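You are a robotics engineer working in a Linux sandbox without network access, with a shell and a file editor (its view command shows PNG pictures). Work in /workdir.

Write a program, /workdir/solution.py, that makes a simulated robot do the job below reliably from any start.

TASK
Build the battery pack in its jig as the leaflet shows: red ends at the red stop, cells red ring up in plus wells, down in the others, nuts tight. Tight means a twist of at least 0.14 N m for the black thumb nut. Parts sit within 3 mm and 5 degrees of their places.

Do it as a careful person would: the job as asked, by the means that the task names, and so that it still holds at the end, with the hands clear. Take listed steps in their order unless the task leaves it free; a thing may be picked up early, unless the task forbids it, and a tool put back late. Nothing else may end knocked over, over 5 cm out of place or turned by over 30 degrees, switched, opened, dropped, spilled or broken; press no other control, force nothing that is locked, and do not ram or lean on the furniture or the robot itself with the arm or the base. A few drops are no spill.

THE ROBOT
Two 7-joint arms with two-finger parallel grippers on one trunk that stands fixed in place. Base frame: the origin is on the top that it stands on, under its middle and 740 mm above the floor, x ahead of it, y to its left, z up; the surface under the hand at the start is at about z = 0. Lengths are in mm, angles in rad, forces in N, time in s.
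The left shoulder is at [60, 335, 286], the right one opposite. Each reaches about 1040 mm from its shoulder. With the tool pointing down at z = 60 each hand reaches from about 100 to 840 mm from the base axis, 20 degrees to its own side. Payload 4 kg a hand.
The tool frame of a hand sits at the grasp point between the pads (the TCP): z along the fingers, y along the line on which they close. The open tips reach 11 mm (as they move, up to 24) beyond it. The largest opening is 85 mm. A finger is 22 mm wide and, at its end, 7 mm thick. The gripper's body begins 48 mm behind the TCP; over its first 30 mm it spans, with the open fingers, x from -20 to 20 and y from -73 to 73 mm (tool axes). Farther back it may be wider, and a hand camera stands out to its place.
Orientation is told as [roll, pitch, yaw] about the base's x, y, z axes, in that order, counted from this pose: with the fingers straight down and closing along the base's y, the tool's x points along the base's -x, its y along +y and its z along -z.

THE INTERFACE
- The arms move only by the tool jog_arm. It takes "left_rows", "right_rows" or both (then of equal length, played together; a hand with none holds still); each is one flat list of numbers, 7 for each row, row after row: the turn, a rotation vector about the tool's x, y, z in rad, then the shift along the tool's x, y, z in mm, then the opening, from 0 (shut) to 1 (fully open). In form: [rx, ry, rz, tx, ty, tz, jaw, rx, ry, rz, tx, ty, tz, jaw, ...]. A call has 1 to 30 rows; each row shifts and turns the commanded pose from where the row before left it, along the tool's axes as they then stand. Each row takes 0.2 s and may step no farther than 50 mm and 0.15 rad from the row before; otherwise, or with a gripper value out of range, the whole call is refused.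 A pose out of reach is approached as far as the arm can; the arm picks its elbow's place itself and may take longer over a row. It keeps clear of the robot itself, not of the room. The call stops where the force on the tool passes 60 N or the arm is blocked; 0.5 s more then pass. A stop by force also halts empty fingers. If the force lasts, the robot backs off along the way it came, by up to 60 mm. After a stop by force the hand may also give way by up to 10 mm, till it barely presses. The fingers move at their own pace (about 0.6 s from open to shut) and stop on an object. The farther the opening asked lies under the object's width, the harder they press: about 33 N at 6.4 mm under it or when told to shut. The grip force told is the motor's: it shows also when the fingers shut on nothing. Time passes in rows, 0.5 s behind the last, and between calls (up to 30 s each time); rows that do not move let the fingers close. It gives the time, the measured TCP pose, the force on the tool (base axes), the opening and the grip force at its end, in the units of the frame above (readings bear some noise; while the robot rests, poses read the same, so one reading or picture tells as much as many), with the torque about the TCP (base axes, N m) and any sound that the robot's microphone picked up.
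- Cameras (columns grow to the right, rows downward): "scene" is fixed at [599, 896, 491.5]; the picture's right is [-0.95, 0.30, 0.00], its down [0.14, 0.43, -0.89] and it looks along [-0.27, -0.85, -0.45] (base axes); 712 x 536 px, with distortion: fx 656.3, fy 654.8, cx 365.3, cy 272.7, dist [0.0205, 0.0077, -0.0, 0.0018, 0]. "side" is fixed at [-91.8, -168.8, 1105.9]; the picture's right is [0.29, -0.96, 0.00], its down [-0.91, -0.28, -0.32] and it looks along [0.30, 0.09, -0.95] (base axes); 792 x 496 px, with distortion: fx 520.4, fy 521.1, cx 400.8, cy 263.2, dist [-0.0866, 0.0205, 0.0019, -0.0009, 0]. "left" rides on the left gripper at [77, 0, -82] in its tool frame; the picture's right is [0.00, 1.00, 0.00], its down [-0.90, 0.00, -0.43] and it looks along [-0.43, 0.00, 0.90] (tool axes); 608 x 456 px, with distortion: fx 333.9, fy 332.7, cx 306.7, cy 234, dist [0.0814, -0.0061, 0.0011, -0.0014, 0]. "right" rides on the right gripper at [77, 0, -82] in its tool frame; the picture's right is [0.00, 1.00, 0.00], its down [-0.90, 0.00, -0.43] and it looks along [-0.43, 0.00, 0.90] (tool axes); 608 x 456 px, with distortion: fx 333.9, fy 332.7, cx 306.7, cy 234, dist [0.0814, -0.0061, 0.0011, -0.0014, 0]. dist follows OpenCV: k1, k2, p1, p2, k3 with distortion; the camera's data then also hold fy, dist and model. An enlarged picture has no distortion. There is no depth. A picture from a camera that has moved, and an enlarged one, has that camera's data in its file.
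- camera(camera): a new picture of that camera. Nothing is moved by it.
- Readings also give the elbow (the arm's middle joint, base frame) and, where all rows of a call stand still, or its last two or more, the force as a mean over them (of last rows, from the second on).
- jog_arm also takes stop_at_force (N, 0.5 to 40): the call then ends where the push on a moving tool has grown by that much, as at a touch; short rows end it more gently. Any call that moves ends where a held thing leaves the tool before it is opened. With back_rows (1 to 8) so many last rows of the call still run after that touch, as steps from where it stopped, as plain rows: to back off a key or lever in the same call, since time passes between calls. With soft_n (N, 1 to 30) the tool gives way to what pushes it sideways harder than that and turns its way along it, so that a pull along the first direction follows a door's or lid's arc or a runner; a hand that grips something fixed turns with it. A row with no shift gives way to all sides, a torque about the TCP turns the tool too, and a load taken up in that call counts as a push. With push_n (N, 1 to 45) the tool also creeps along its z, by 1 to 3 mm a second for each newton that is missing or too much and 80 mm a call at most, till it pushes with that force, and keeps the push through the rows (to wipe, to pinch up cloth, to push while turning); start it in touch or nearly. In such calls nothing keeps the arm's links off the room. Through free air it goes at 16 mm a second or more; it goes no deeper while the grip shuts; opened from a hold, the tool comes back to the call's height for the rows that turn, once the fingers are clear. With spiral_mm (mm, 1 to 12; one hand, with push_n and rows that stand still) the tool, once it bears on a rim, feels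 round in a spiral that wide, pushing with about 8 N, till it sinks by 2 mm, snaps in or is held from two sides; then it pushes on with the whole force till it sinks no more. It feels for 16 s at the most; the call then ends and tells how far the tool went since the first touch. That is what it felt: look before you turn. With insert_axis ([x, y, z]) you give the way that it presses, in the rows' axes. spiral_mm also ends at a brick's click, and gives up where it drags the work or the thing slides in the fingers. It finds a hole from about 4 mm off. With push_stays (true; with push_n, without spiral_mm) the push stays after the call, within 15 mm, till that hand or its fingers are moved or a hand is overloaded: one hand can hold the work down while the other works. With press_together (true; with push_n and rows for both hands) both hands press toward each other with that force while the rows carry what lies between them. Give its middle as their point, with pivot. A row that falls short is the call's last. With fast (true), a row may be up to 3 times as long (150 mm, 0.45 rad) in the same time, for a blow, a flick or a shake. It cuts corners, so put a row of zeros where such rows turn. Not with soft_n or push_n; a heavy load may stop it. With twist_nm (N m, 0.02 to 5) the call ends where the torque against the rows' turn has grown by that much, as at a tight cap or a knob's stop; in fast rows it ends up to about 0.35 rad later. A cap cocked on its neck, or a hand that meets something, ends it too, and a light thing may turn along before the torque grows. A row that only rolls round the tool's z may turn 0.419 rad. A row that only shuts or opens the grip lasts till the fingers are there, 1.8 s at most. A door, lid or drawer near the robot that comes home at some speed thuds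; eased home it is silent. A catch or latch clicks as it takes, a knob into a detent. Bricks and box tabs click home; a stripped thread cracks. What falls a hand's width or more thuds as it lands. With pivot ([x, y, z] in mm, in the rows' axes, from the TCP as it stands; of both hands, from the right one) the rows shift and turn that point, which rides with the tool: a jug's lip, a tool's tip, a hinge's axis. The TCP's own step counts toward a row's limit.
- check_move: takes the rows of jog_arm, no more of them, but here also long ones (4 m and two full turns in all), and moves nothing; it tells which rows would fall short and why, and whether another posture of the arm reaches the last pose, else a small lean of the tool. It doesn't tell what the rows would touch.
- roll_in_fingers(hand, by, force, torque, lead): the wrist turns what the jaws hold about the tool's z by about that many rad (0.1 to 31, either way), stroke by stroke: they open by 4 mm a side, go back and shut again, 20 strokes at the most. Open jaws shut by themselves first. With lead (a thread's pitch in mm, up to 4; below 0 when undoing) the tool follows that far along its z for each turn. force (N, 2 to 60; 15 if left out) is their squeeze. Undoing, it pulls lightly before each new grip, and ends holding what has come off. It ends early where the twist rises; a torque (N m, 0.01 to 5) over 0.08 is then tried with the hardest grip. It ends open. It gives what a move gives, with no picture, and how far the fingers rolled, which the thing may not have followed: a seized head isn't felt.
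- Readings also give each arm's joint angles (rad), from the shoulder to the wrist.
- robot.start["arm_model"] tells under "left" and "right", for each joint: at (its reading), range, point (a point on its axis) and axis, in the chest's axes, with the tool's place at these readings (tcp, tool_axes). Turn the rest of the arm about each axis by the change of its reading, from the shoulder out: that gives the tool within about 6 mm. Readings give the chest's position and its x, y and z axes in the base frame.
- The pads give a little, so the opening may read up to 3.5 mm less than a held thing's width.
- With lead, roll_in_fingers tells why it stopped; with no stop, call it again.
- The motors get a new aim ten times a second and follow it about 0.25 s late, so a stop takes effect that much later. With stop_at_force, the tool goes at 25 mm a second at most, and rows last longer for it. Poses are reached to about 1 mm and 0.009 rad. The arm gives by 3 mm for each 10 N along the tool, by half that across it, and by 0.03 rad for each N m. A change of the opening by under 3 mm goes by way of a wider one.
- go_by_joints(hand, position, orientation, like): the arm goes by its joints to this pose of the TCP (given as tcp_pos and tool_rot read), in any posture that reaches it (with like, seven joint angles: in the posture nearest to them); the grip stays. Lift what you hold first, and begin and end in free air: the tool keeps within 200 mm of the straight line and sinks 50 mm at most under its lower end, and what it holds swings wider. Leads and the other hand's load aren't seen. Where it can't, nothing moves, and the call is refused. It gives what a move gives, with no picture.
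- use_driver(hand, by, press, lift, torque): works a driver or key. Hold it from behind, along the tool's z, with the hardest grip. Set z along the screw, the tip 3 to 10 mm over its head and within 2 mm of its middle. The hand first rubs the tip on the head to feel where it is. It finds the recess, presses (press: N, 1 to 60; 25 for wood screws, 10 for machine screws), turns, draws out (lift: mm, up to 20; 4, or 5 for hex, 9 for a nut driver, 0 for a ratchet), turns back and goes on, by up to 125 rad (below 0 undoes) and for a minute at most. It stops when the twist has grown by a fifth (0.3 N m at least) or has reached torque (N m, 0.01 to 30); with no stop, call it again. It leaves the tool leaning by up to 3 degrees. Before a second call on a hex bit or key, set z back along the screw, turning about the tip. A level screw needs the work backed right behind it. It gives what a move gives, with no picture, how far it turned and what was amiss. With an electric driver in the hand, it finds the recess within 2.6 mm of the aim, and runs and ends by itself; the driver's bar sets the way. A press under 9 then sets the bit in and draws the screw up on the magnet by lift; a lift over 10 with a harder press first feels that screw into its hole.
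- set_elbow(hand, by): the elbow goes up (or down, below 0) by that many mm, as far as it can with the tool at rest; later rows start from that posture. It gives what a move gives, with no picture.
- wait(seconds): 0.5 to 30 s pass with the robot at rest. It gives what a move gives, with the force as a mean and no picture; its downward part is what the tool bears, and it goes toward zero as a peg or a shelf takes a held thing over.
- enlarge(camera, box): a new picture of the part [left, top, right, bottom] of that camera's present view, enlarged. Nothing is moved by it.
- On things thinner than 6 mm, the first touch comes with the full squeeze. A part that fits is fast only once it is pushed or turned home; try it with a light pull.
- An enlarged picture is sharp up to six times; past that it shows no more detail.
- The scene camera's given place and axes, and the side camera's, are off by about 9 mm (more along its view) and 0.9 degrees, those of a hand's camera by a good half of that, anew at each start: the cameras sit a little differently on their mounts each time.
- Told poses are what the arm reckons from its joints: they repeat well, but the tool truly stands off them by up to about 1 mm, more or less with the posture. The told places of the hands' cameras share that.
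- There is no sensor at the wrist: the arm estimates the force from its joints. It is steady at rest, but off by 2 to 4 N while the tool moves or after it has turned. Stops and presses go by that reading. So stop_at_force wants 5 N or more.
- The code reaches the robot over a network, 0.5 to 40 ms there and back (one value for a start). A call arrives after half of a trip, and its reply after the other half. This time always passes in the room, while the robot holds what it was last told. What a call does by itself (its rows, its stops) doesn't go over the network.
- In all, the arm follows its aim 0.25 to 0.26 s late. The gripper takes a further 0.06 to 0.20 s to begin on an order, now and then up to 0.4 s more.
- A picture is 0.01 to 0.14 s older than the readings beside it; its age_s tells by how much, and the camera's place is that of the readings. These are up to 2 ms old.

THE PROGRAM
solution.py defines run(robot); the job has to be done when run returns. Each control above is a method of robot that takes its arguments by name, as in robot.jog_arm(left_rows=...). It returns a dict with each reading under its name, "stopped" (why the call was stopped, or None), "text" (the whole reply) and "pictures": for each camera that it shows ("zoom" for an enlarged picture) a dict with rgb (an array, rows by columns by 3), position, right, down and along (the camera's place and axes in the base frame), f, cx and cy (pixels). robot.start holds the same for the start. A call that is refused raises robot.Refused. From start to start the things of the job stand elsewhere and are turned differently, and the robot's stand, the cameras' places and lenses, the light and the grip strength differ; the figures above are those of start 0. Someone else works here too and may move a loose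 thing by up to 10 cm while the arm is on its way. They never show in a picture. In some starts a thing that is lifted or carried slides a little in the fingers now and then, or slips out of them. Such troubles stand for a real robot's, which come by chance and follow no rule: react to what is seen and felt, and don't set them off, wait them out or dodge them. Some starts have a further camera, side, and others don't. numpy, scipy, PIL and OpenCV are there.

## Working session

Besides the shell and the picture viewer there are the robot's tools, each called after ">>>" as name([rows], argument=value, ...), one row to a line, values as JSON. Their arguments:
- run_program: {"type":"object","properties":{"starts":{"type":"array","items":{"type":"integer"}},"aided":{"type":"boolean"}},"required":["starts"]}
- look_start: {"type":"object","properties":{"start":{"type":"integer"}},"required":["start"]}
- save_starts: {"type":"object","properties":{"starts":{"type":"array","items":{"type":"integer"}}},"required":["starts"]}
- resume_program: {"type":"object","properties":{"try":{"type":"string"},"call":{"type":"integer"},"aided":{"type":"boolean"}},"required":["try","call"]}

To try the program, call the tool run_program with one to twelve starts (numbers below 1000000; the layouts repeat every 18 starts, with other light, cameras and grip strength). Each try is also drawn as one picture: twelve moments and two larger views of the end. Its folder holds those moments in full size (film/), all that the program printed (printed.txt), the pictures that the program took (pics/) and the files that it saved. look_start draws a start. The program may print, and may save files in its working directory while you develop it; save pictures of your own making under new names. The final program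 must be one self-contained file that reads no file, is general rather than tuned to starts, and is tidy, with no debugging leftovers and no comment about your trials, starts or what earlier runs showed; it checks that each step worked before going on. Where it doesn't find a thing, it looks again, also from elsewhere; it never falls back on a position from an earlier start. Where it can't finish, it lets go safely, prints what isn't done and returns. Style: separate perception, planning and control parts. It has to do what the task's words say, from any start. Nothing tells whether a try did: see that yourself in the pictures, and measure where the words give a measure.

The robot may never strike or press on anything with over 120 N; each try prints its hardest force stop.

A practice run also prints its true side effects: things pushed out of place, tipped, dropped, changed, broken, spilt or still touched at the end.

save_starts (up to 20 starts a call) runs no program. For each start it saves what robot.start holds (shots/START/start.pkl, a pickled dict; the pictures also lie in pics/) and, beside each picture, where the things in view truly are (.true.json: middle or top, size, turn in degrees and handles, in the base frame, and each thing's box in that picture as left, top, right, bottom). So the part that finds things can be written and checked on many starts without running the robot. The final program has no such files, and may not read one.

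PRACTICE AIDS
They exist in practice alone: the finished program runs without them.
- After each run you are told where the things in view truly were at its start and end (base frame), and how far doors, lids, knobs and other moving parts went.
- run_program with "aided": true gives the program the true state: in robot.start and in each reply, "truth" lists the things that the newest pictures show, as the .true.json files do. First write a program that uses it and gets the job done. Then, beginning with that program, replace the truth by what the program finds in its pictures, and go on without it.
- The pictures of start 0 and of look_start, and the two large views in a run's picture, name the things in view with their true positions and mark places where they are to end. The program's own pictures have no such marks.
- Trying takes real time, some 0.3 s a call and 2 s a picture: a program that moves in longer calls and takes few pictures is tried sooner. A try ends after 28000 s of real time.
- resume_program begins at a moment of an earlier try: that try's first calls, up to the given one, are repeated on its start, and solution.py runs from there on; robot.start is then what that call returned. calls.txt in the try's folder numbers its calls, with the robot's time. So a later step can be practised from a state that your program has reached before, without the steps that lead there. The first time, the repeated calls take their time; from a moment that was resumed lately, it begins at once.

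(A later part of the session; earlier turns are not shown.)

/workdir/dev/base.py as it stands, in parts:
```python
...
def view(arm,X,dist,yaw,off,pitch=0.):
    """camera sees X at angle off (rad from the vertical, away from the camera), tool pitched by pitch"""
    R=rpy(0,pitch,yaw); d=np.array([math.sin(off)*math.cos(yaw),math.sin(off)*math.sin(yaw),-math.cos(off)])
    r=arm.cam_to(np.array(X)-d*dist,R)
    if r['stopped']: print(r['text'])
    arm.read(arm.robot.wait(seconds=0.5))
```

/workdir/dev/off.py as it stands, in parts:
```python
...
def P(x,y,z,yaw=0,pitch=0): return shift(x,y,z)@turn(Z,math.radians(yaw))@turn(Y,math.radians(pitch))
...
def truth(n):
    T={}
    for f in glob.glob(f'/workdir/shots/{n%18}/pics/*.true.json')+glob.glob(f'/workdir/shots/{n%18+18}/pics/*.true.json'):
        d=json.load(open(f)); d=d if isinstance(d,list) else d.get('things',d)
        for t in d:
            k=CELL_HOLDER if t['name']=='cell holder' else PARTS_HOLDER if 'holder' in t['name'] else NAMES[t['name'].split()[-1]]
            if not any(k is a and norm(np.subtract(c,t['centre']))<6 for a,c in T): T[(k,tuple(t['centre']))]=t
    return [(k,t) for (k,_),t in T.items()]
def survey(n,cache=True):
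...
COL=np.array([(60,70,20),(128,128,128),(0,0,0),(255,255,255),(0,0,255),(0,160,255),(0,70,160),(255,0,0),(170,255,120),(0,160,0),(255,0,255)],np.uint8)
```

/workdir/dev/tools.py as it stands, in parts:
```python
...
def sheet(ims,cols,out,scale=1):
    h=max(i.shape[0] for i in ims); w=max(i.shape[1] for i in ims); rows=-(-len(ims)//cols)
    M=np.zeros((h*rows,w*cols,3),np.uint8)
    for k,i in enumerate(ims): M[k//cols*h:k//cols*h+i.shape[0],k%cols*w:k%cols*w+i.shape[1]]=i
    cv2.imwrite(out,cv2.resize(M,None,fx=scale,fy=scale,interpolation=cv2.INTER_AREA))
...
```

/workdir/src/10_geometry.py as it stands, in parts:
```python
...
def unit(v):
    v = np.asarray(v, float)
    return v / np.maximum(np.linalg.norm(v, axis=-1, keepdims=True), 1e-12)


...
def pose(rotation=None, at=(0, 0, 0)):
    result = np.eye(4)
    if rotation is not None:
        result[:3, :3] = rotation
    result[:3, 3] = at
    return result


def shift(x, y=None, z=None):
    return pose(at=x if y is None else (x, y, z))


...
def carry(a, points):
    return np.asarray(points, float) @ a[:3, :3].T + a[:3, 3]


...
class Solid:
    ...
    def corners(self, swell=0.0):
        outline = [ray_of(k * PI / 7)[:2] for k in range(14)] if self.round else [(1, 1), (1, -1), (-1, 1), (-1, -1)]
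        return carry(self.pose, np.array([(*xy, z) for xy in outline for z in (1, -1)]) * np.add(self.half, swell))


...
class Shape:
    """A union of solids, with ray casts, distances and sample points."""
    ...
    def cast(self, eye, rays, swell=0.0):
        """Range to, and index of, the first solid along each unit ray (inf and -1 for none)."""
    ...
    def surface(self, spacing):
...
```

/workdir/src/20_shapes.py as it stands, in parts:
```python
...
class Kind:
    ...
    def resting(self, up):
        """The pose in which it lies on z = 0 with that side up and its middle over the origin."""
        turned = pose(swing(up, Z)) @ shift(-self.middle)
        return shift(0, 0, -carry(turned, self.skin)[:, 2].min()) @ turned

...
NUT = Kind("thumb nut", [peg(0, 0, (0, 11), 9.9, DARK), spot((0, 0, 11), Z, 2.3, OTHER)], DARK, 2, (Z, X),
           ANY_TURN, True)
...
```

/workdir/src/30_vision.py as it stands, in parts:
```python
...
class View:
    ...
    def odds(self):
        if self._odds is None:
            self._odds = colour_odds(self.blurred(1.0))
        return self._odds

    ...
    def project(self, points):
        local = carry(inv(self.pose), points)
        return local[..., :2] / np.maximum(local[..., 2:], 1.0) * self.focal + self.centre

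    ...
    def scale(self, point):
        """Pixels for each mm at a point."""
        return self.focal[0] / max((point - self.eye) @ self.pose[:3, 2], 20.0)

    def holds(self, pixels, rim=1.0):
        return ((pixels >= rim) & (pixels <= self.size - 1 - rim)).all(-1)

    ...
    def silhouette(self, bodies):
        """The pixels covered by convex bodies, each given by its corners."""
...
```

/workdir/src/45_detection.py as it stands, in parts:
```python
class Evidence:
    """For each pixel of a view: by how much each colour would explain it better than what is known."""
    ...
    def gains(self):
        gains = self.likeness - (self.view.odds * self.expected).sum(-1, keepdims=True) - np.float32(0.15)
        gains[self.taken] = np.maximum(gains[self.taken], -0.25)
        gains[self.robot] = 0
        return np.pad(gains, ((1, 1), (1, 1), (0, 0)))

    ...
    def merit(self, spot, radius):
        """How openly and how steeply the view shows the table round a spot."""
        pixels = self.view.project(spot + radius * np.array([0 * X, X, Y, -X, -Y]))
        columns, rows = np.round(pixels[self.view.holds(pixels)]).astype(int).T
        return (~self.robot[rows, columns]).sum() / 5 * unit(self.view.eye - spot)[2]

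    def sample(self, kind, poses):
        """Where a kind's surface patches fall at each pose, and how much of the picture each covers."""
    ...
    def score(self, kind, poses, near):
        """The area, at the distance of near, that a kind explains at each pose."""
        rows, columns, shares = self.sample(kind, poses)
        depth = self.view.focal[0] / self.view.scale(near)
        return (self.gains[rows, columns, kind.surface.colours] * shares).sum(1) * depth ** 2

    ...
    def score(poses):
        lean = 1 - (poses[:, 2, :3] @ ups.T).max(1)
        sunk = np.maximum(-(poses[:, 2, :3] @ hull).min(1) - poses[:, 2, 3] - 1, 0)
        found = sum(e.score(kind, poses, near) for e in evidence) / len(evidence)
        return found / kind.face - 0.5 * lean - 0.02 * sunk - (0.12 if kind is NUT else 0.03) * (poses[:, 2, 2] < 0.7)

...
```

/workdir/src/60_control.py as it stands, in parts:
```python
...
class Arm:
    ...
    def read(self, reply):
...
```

```bash
cd /workdir && python3 - <<'P'
import re
cur=None;D={}
for f in('tmp/d1.txt','tmp/d2.txt'):
    for l in open(f):
        if not l.startswith('   '): cur=int(l.split()[0]); D[cur]=[]
        else: D[cur].append(l.strip())
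for n in (1,4,14,16): print(n,[l for l in D[n] if 'holder' in l][:7])
for n in (6,7): print(n,[l for l in D[n] if l.startswith('cell [')][3:12])
for n in (0,2,3,7,8,10,13): print(n,[l[10:] for l in D[n] if 'nut' in l][:6])
P
```

```text
1 ['cell holder [ 348. -207.    4.] 1.15 3 2.8 0.91 0.46 True', 'cell holder [ 349. -206.    5.] 1.15 3 2.21 0.08 0 False', 'cell holder [ 342. -217.    5.] 1.05 3 2.09 0.07 0 False', 'cell holder [371. 381.   5.] 0.89 3 1.99 0.94 0 False', 'cell holder [370. 380.   5.] 0.87 3 1.92 0.93 0 False', 'cell holder [369. 380.   5.] 0.85 3 1.99 0.94 0 False', 'cell holder [ 342. -218.    5.] 0.83 3 1.52 0.1 0 False']
4 ['cell holder [ 319. -124.    5.] 1.1 3 2.46 0.89 0.54 True', 'cell holder [365. 472.   5.] 1.1 3 2.45 0.91 0 False', 'cell holder [ 329. -124.    5.] 1.09 3 2.23 0.05 0 False', 'cell holder [ 326. -134.    5.] 1.07 3 2.11 0.06 0 False', 'cell holder [365. 472.   5.] 1.07 3 2.45 0.91 0 False', 'cell holder [365. 472.   5.] 1.03 3 2.45 0.91 0 False', 'cell holder [ 329. -134.    5.] 0.91 3 1.86 0.07 0 False']
14 ['cell holder [ 379. -129.    5.] 1.13 2 1.89 0.86 0.6 True', 'cell holder [362. 469.   5.] 1.03 3 1.96 0.92 0 False', 'cell holder [363. 470.   5.] 1.01 3 2.13 0.93 0 False', 'cell holder [366. 469.   5.] 0.97 3 1.96 0.91 0 False', 'cell holder [363. 470.   5.] 0.96 3 2.13 0.93 0 False', 'cell holder [ 384. -138.    5.] 0.95 3 1.74 0.03 0 False', 'cell holder [365. 468.   5.] 0.93 3 2.12 0.93 0 False']
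16 ['cell holder [ 331. -143.    4.] 1.19 3 2.86 0.84 0.43 True', 'cell holder [328. 511.   5.] 1.16 3 2.37 0.93 0 False', 'cell holder [328. 511.   5.] 1.1 3 2.37 0.93 0 False', 'cell holder [328. 511.   5.] 1.07 3 2.38 0.93 0 False', 'cell holder [ 334. -139.    5.] 0.98 3 2.46 0.1 0 False', 'cell holder [327. 512.   5.] 0.84 3 1.95 0.93 0 False', 'cell holder [ 352. -138.    5.] 0.79 3 2.02 0.19 0 False']
6 ['cell [236. -47.  41.] 0.34 2 2.0 0.78 0.98 True', 'cell [310. 100.  41.] 0.34 1 0.84 0.93 0.95 True']
7 ['cell [618. 254.  39.] 0.33 3 0.0 0.0 0 False', 'cell [410. 384.  40.] 0.32 3 2.44 0.79 0.95 True']
0 ['[193.  28.   8.] 0.4 3 3.0 0.89 0.94 True', '[142. 175.   8.] 0.38 3 3.0 0.84 0.94 True', '[425. 273.  12.] 0.26 3 2.55 0.65 0 False', '[473. -57.  18.] 0.25 3 1.38 1.0 0 False', '[477. -49.  24.] 0.25 3 1.31 1.0 0 False', '[422. 352.  15.] 0.21 3 2.17 0.66 0 False']
2 ['[440. 326.  10.] 0.72 3 2.85 0.96 0.51 True', '[120. 252.  10.] 0.47 2 2.0 0.8 0.97 True', '[479. 291.  14.] 0.41 3 2.22 0.93 0 False', '[179. 249.   9.] 0.33 3 3.0 0.83 0 False', '[ 445. -370.   27.] 0.29 3 2.04 1.0 0 False', '[ 467. -378.   24.] 0.29 3 1.5 1.0 0 False']
3 ['[170. 333.   5.] 0.49 3 2.86 0.81 1.0 True', '[ 285. -228.   26.] 0.45 2 1.81 0.73 0.73 True', '[200. 218.   6.] 0.43 3 3.0 0.77 0 False', '[424. -50.  18.] 0.4 3 2.37 1.0 0 False', '[ 485. -297.   10.] 0.36 3 1.91 0.95 0 False', '[452.  -9.  15.] 0.33 3 2.3 1.0 0 False']
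7 ['[308. 340.  11.] 0.73 3 3.0 0.9 1.0 True', '[ 438. -373.    7.] 0.5 2 1.51 0.84 0.79 True', '[214.  61.   8.] 0.44 3 2.31 0.84 0 False', '[ 454. -241.   24.] 0.36 3 2.48 0.69 0 False', '[ 429. -276.    6.] 0.35 1 0.59 1.0 0 False', '[ 430. -276.    5.] 0.32 1 0.59 1.0 0 False']
8 ['[ 248. -274.   27.] 0.51 3 3.0 0.78 0.54 True', '[119. 383.   6.] 0.51 2 2.0 0.89 0.97 True', '[ 99. -19.  24.] 0.37 3 1.7 1.0 0 False', '[102. -69.  24.] 0.36 3 1.71 1.0 0 False', '[ 99. -90.  13.] 0.36 3 2.43 1.0 0 False', '[100. -39.  13.] 0.34 3 2.34 1.0 0 False']
10 ['[438. 141.   9.] 0.51 3 3.0 0.9 0.75 True', '[ 362. -188.   16.] 0.45 3 2.36 1.0 0.0 True', '[ 360. -215.   32.] 0.44 3 1.59 1.0 0 False', '[ 227. -218.   10.] 0.33 3 2.45 0.7 0 False', '[ 356. -286.   20.] 0.31 3 1.95 1.0 0 False', '[ 359. -239.   15.] 0.28 3 1.45 1.0 0 False']
13 ['[ 252. -220.   23.] 0.78 3 2.75 0.96 0.61 True', '[ 188. -221.   25.] 0.57 3 2.28 0.95 0.57 True', '[ 191. -221.   26.] 0.57 3 0.1 1.0 0 False', '[182. 440.   7.] 0.55 2 2.0 0.75 0 False', '[174. 150.  23.] 0.46 1 0.63 1.0 0 False', '[178.  47.  31.] 0.42 1 0.58 1.0 0 False']
```

```bash
cd /workdir && cat > dev/v_crop.py <<'P'
exec(open('dev/off.py').read())
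# usage: v_crop.py N:x,y,z,r ...  crops of the best 3 views + classification
rows=[]
cache={}
for a in sys.argv[1:]:
    n,c=a.split(':'); n=int(n); x,y,z,r=map(float,c.split(',')); p=np.array([x,y,z])
    if n not in cache: cache[n]=survey(n)
    W,plan,arms,views,M=cache[n]
    best=sorted([v for v in views if v.holds(v.project(p),5) and (p-v.eye)@v.pose[:3,2]>0 and np.isinf(Shape(v.robot).cast(v.eye,unit(p-v.eye)[None])[0][0])],key=lambda v:-unit(v.eye-p)[2])[:3]
    for v in best+[best[-1]]*(3-len(best)):
        u=v.project(p); h=r*v.scale(p); A=np.array([[80/h,0,80-u[0]*80/h],[0,80/h,80-u[1]*80/h]])
        rows.append(cv2.warpAffine((255*(v.rgb.clip(0,255)/255)**.7).astype(np.uint8)[:,:,::-1],A,(160,160),flags=cv2.INTER_CUBIC))
        rows.append(cv2.warpAffine(COL[v.odds.argmax(-1)],A,(160,160),flags=cv2.INTER_NEAREST))
sheet(rows,6,'tmp/a.png')
P
OMP_NUM_THREADS=1 python3 dev/v_crop.py 1:366,379,10,200 4:360,470,10,200 6:162,2,40,90 7:440,250,40,100 0:192,28,6,40 3:201,218,6,40 13:179,440,12,40 13:220,-220,20,110
```

```text
(no output)
```

View /workdir/tmp/a.png

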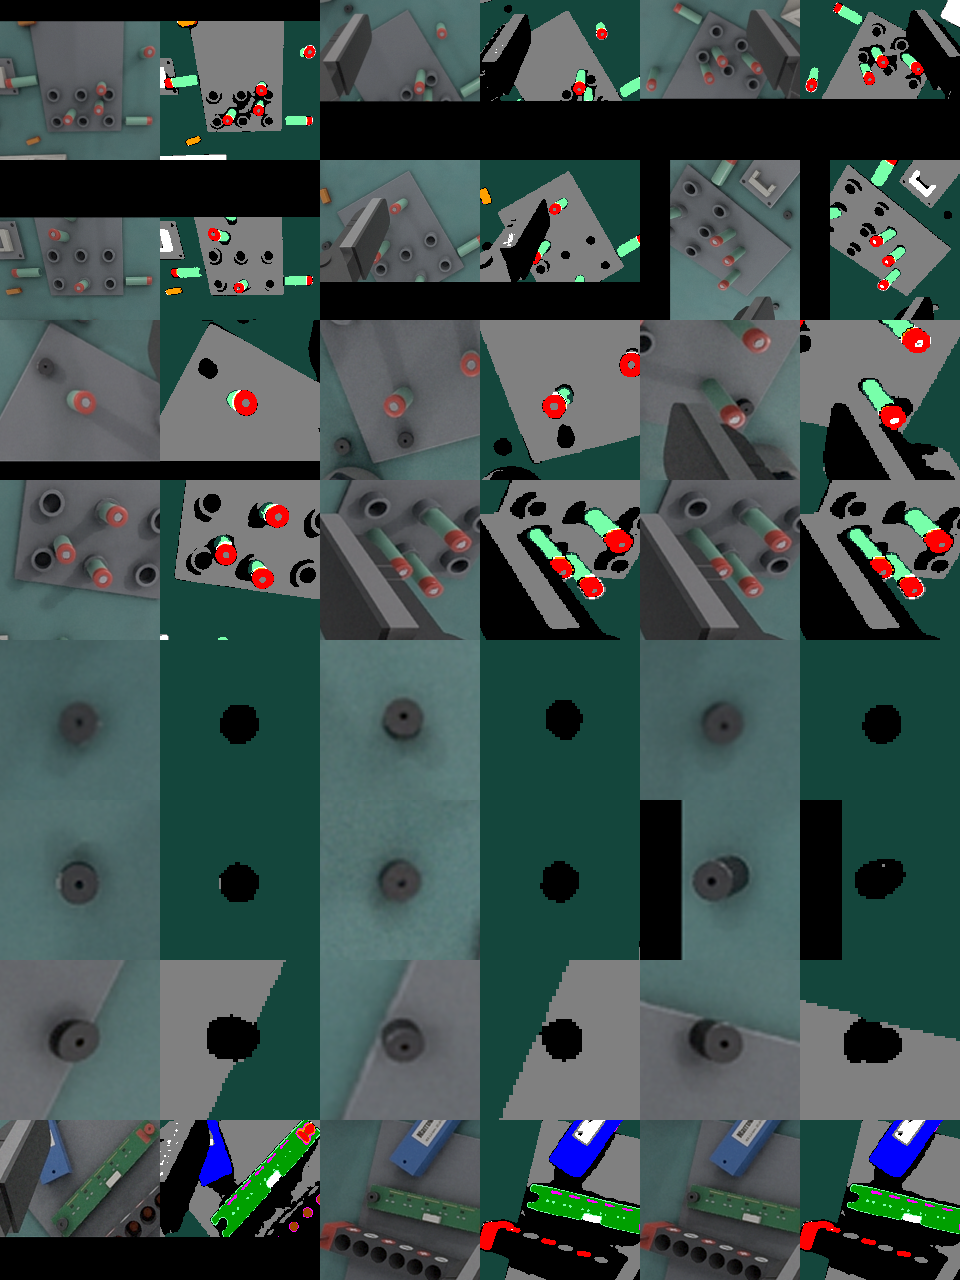

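```bash
cd /workdir && cat > dev/v_ortho.py <<'P'
exec(open('dev/off.py').read())
# usage: v_ortho.py kindname z res halfx halfy N...   best-view mosaic around the true thing
name=sys.argv[1]; z,res,hx,hy=map(float,sys.argv[2:6]); ims=[]
for n in map(int,sys.argv[6:]):
    W,plan,arms,views,M=survey(n); t=[t for k,t in truth(n) if k.name==name][0]; F=P(*t['centre'][:2],z,t['yaw'])
    gx,gy=np.meshgrid(np.arange(-hx,hx,1/res),np.arange(hy,-hy,-1/res)); pts=carry(F,np.stack([gx,gy,0*gx],-1)); best=np.zeros(gx.shape); out=np.zeros(gx.shape+(3,),np.float32)
    for v in views:
        px=v.project(pts).astype(np.float32); ok=v.holds(px)&((pts-v.eye)@v.pose[:3,2]>0); rob=v.silhouette(s.corners(4.) for s in v.robot)
        ok&=cv2.remap(rob.astype(np.uint8),px,None,cv2.INTER_NEAREST)==0; q=ok*unit(v.eye-F[:3,3])[2]; m=q>best; out[m]=cv2.remap(v.rgb,px,None,cv2.INTER_CUBIC)[m]; best=np.maximum(best,q)
    im=(255*(out.clip(0,255)/200).clip(0,1)**.7).astype(np.uint8)[:,:,::-1].copy(); cv2.putText(im,f"{n} {t['size']}",(3,12),0,.4,(0,255,255)); ims.append(im)
sheet(ims,3,'tmp/a.png')
P
OMP_NUM_THREADS=1 python3 dev/v_ortho.py "cell holder" 22 1 170 150 0 1 4 5 6 7 14 16 17; cp tmp/a.png tmp/b.png;  OMP_NUM_THREADS=1 python3 dev/v_ortho.py "parts holder" 12 1 170 170 0 1 4 5 6 7 13 16 17
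```

```text
Traceback (most recent call last):
  File "/workdir/dev/v_ortho.py", line 5, in <module>
    W,plan,arms,views,M=survey(n); t=[t for k,t in truth(n) if k.name==name][0]; F=P(*t['centre'][:2],z,t['yaw'])
                                     ~~~~~~~~~~~~~~~~~~~~~~~~~~~~~~~~~~~~~~~^^^
IndexError: list index out of range
Traceback (most recent call last):
  File "/workdir/dev/v_ortho.py", line 5, in <module>
    W,plan,arms,views,M=survey(n); t=[t for k,t in truth(n) if k.name==name][0]; F=P(*t['centre'][:2],z,t['yaw'])
                                     ~~~~~~~~~~~~~~~~~~~~~~~~~~~~~~~~~~~~~~~^^^
IndexError: list index out of range
```

View /workdir/tmp/b.png

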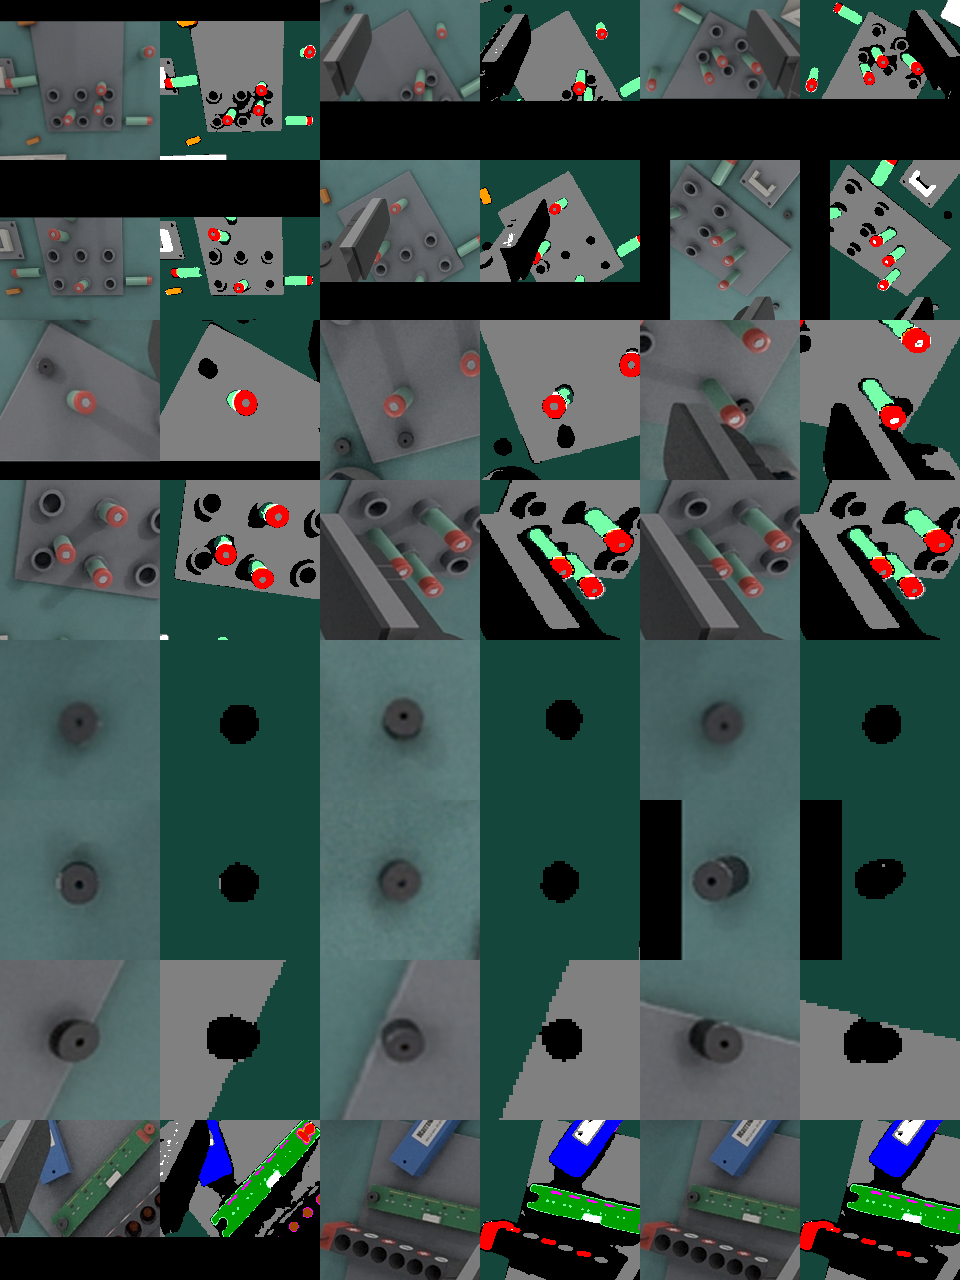

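View /workdir/tmp/a.png

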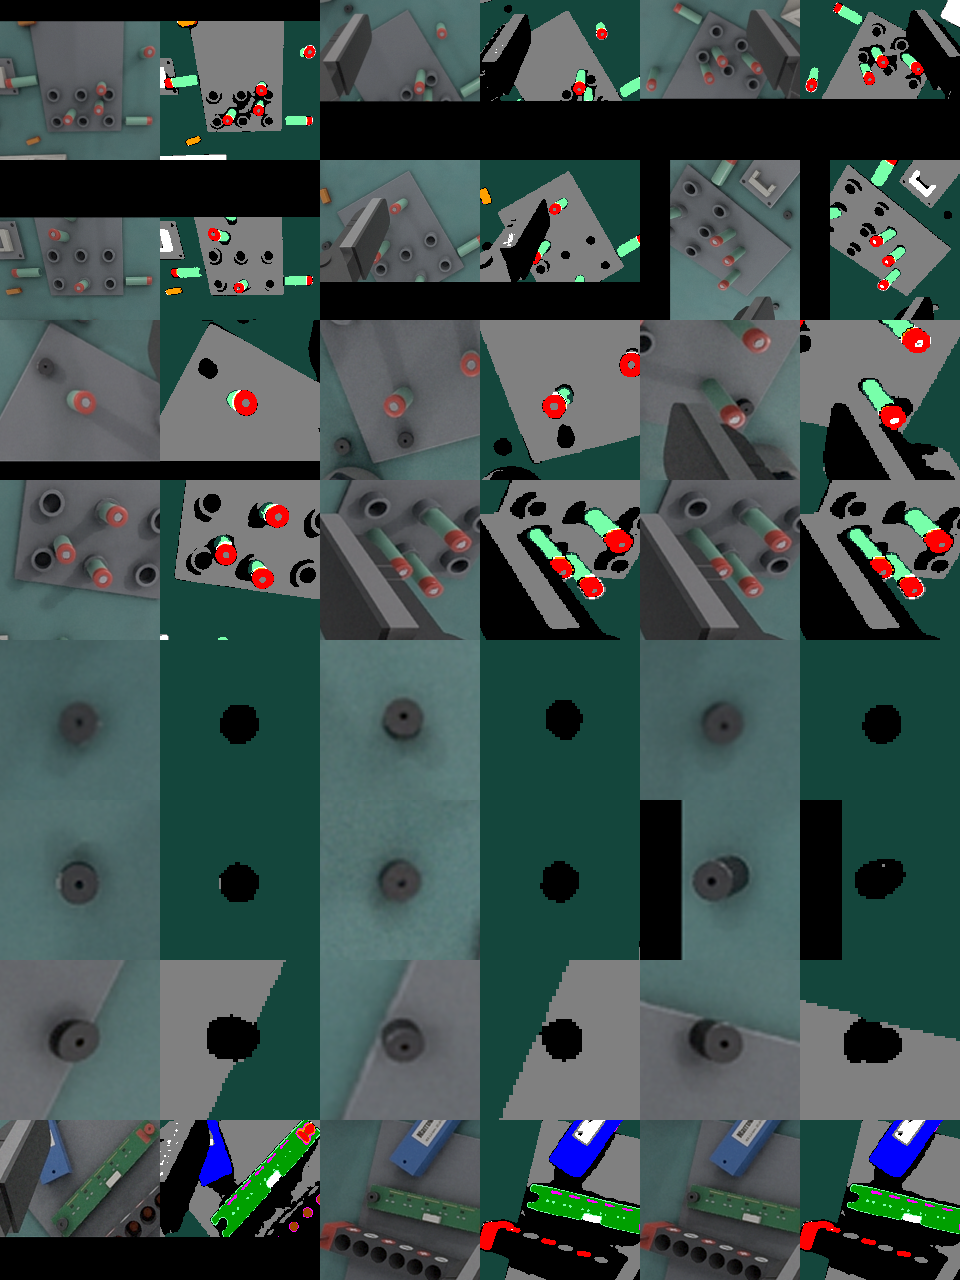

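```bash
cd /workdir && sed -i 's/    W,plan,arms,views,M=survey(n); t=\[t for k,t in truth(n) if k.name==name\]\[0\]; F=/    t=[t for k,t in truth(n) if k.name==name]\n    if not t: print(n,"none"); continue\n    t=t[0]; W,plan,arms,views,M=survey(n); F=/' dev/v_ortho.py && export OMP_NUM_THREADS=1; python3 dev/v_ortho.py "cell holder" 22 .9 170 150 0 1 2 3 4 5 7 14 16 17; cp tmp/a.png tmp/b.png; python3 dev/v_ortho.py "parts holder" 12 .9 170 170 1 3 6 9 11 15 16; python3 - <<'P'
exec(open('dev/off.py').read())
for n in range(18): print(n,[(t['name'],t['size'],t['yaw']) for k,t in truth(n) if 'holder' in t['name']])
P
```

```text
3 none
5 none
16 none
17 none
0 [('cell holder', [210.0, 280.0, 22.0], -90.0)]
1 [('cell holder', [210.0, 280.0, 22.0], -89.0), ('pack parts holder', [220.0, 290.0, 18.0], -91.0)]
2 [('cell holder', [210.0, 280.0, 22.0], -89.0)]
3 [('pack parts holder', [220.0, 290.0, 18.0], -95.0)]
4 [('cell holder', [210.0, 280.0, 22.0], -90.0)]
5 []
6 [('pack parts holder', [220.0, 290.0, 18.0], -63.0)]
7 [('cell holder', [210.0, 280.0, 22.0], -99.0)]
8 []
9 [('pack parts holder', [220.0, 290.0, 18.0], -96.0)]
10 [('cell holder', [210.0, 280.0, 22.0], -90.0)]
11 [('pack parts holder', [220.0, 290.0, 18.0], -70.0)]
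12 []
13 []
14 [('cell holder', [210.0, 280.0, 22.0], -90.0)]
15 [('pack parts holder', [220.0, 290.0, 18.0], -82.0)]
16 [('pack parts holder', [220.0, 290.0, 18.0], -103.0)]
17 [('pack parts holder', [220.0, 290.0, 18.0], -99.0)]
```

View /workdir/tmp/b.png

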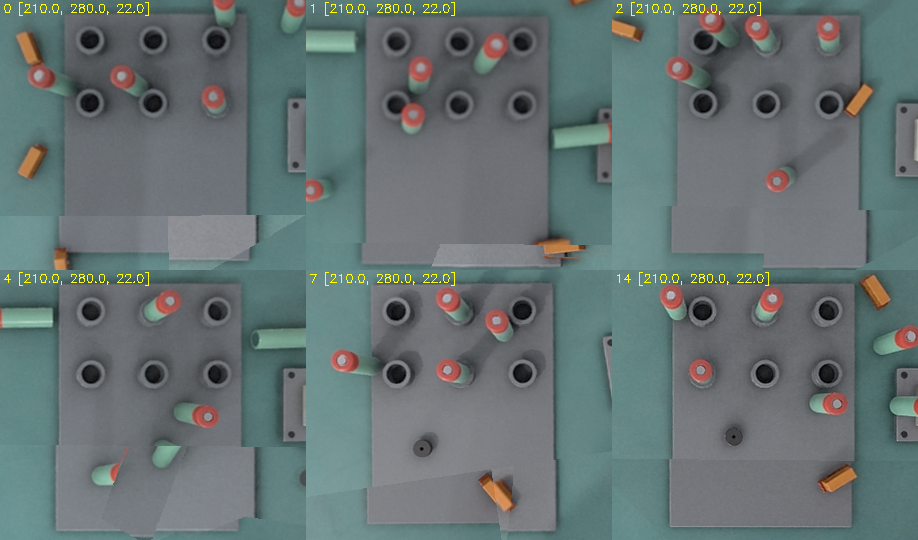

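View /workdir/tmp/a.png

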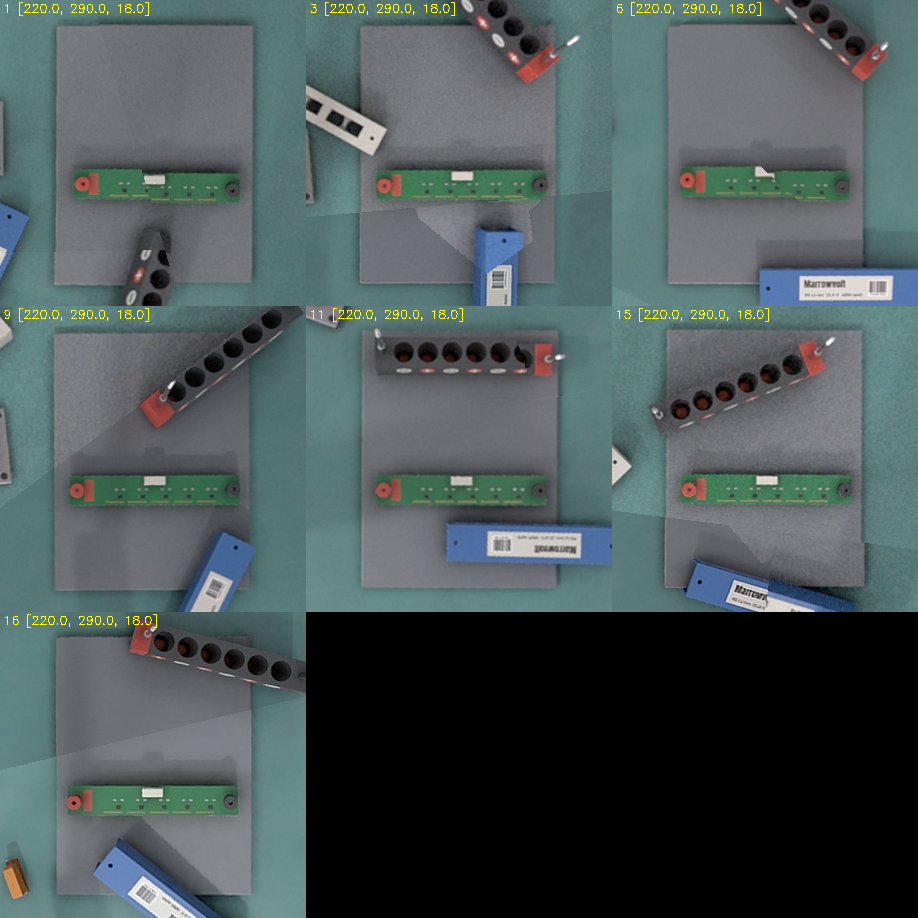

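```bash
cd /workdir && cat > tmp/t1.py <<'P'
exec(open('dev/off.py').read())
W,plan,arms,views,M=survey(0); ev=[Evidence(v,W) for v in views]; p=np.array([192,28,0.])
best=sorted(ev,key=lambda e:-e.merit(p,10))[:3]
print(len(NUT.surface.points),NUT.face,NUT.middle, NUT.resting(Z), NUT.resting(X))
for e in best:
    r,c,s=e.sample(NUT,shift(p)[None]); g=e.gains[r,c,NUT.surface.colours][0]; print(e.score(NUT,shift(p)[None],p)/NUT.face, g[s[0]>0].round(1)[:40], e.view.odds[r[0]-1,c[0]-1][s[0]>0].mean(0).round(2))
    u=e.view.project(p+11*Z).round().astype(int); print(e.view.rgb[u[1],u[0]-9:u[0]+10].round().T)
P
OMP_NUM_THREADS=1 python3 tmp/t1.py
```

```text
136 339.6997199879643 [-0.    0.    5.41] [[ 1.  0.  0.  0.]
 [ 0.  1.  0. -0.]
 [ 0.  0.  1.  0.]
 [ 0.  0.  0.  1.]] [[ 0.    0.   -1.    5.41]
 [ 0.    1.    0.   -0.  ]
 [ 1.    0.    0.    9.71]
 [ 0.    0.    0.    1.  ]]
[0.37] [-1.1 -0.7 -0.3 -1.1 -1.1  0.8  0.8  0.8  0.8 -1.1 -0.4  0.8  0.8  0.7  0.4  0.8  0.8  0.8  0.6  0.8  0.8  0.8  0.8  0.8  0.3  0.8  0.8  0.8  0.7  0.7  0.7  0.8  0.4
  0.4  0.7  0.8 -0.  -0.  -0.   0.7] [0.36 0.05 0.58 0.   0.   0.   0.   0.   0.   0.   0.  ]
[[34. 29. 26. 27. 28. 29. 29. 24. 19. 16. 22. 28. 29. 30. 28. 26. 28. 32. 34.]
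 [51. 42. 33. 29. 28. 30. 30. 27. 22. 18. 24. 28. 31. 31. 30. 30. 37. 46. 51.]
 [51. 43. 34. 31. 30. 31. 31. 29. 23. 20. 24. 30. 32. 32. 31. 31. 38. 47. 51.]]
[0.26] [-1.1 -0.4 -0.2 -1.1 -0.3  0.7  0.8  0.8  0.8 -1.   0.6  0.8  0.8  0.7  0.8  0.7  0.8  0.4  0.8  0.7  0.7  0.8  0.8  0.6  0.8  0.8  0.8  0.1  0.5 -0.7  0.5  0.5 -1.1
 -1.1 -1.1 -1.1 -1.1 -1.1 -1.1 -1.1] [0.43 0.04 0.51 0.   0.   0.   0.   0.   0.01 0.   0.  ]
[[46. 48. 39. 27. 34. 36. 35. 35. 34. 14.  9. 24. 35. 35. 37. 33. 30. 48. 52.]
 [70. 70. 57. 36. 37. 37. 35. 37. 33. 12.  8. 24. 34. 36. 37. 36. 36. 62. 74.]
 [69. 68. 54. 35. 36. 37. 34. 35. 32. 12.  8. 24. 36. 36. 37. 36. 37. 62. 73.]]
[0.31] [-0.3  0.7  0.6 -1.   0.1  0.8  0.8  0.8  0.8 -0.4  0.8  0.8  0.8  0.7  0.8  0.8  0.8  0.7  0.7  0.8  0.8  0.8  0.8  0.8  0.5  0.8  0.8  0.5 -1.1 -1.1 -1.  -1.1 -1.1
 -1.1 -1.  -1.1 -1.1 -1.1 -1.1 -0.8] [0.53 0.03 0.43 0.   0.   0.   0.   0.   0.   0.   0.  ]
[[31. 26. 19. 24. 32. 33. 30. 29. 25. 17. 19. 27. 32. 31. 31. 30. 30. 37. 40.]
 [46. 38. 27. 28. 32. 33. 31. 32. 27. 17. 19. 28. 34. 32. 32. 34. 40. 53. 60.]
 [47. 39. 28. 30. 34. 35. 32. 33. 27. 18. 20. 29. 35. 33. 34. 37. 41. 53. 59.]]
```

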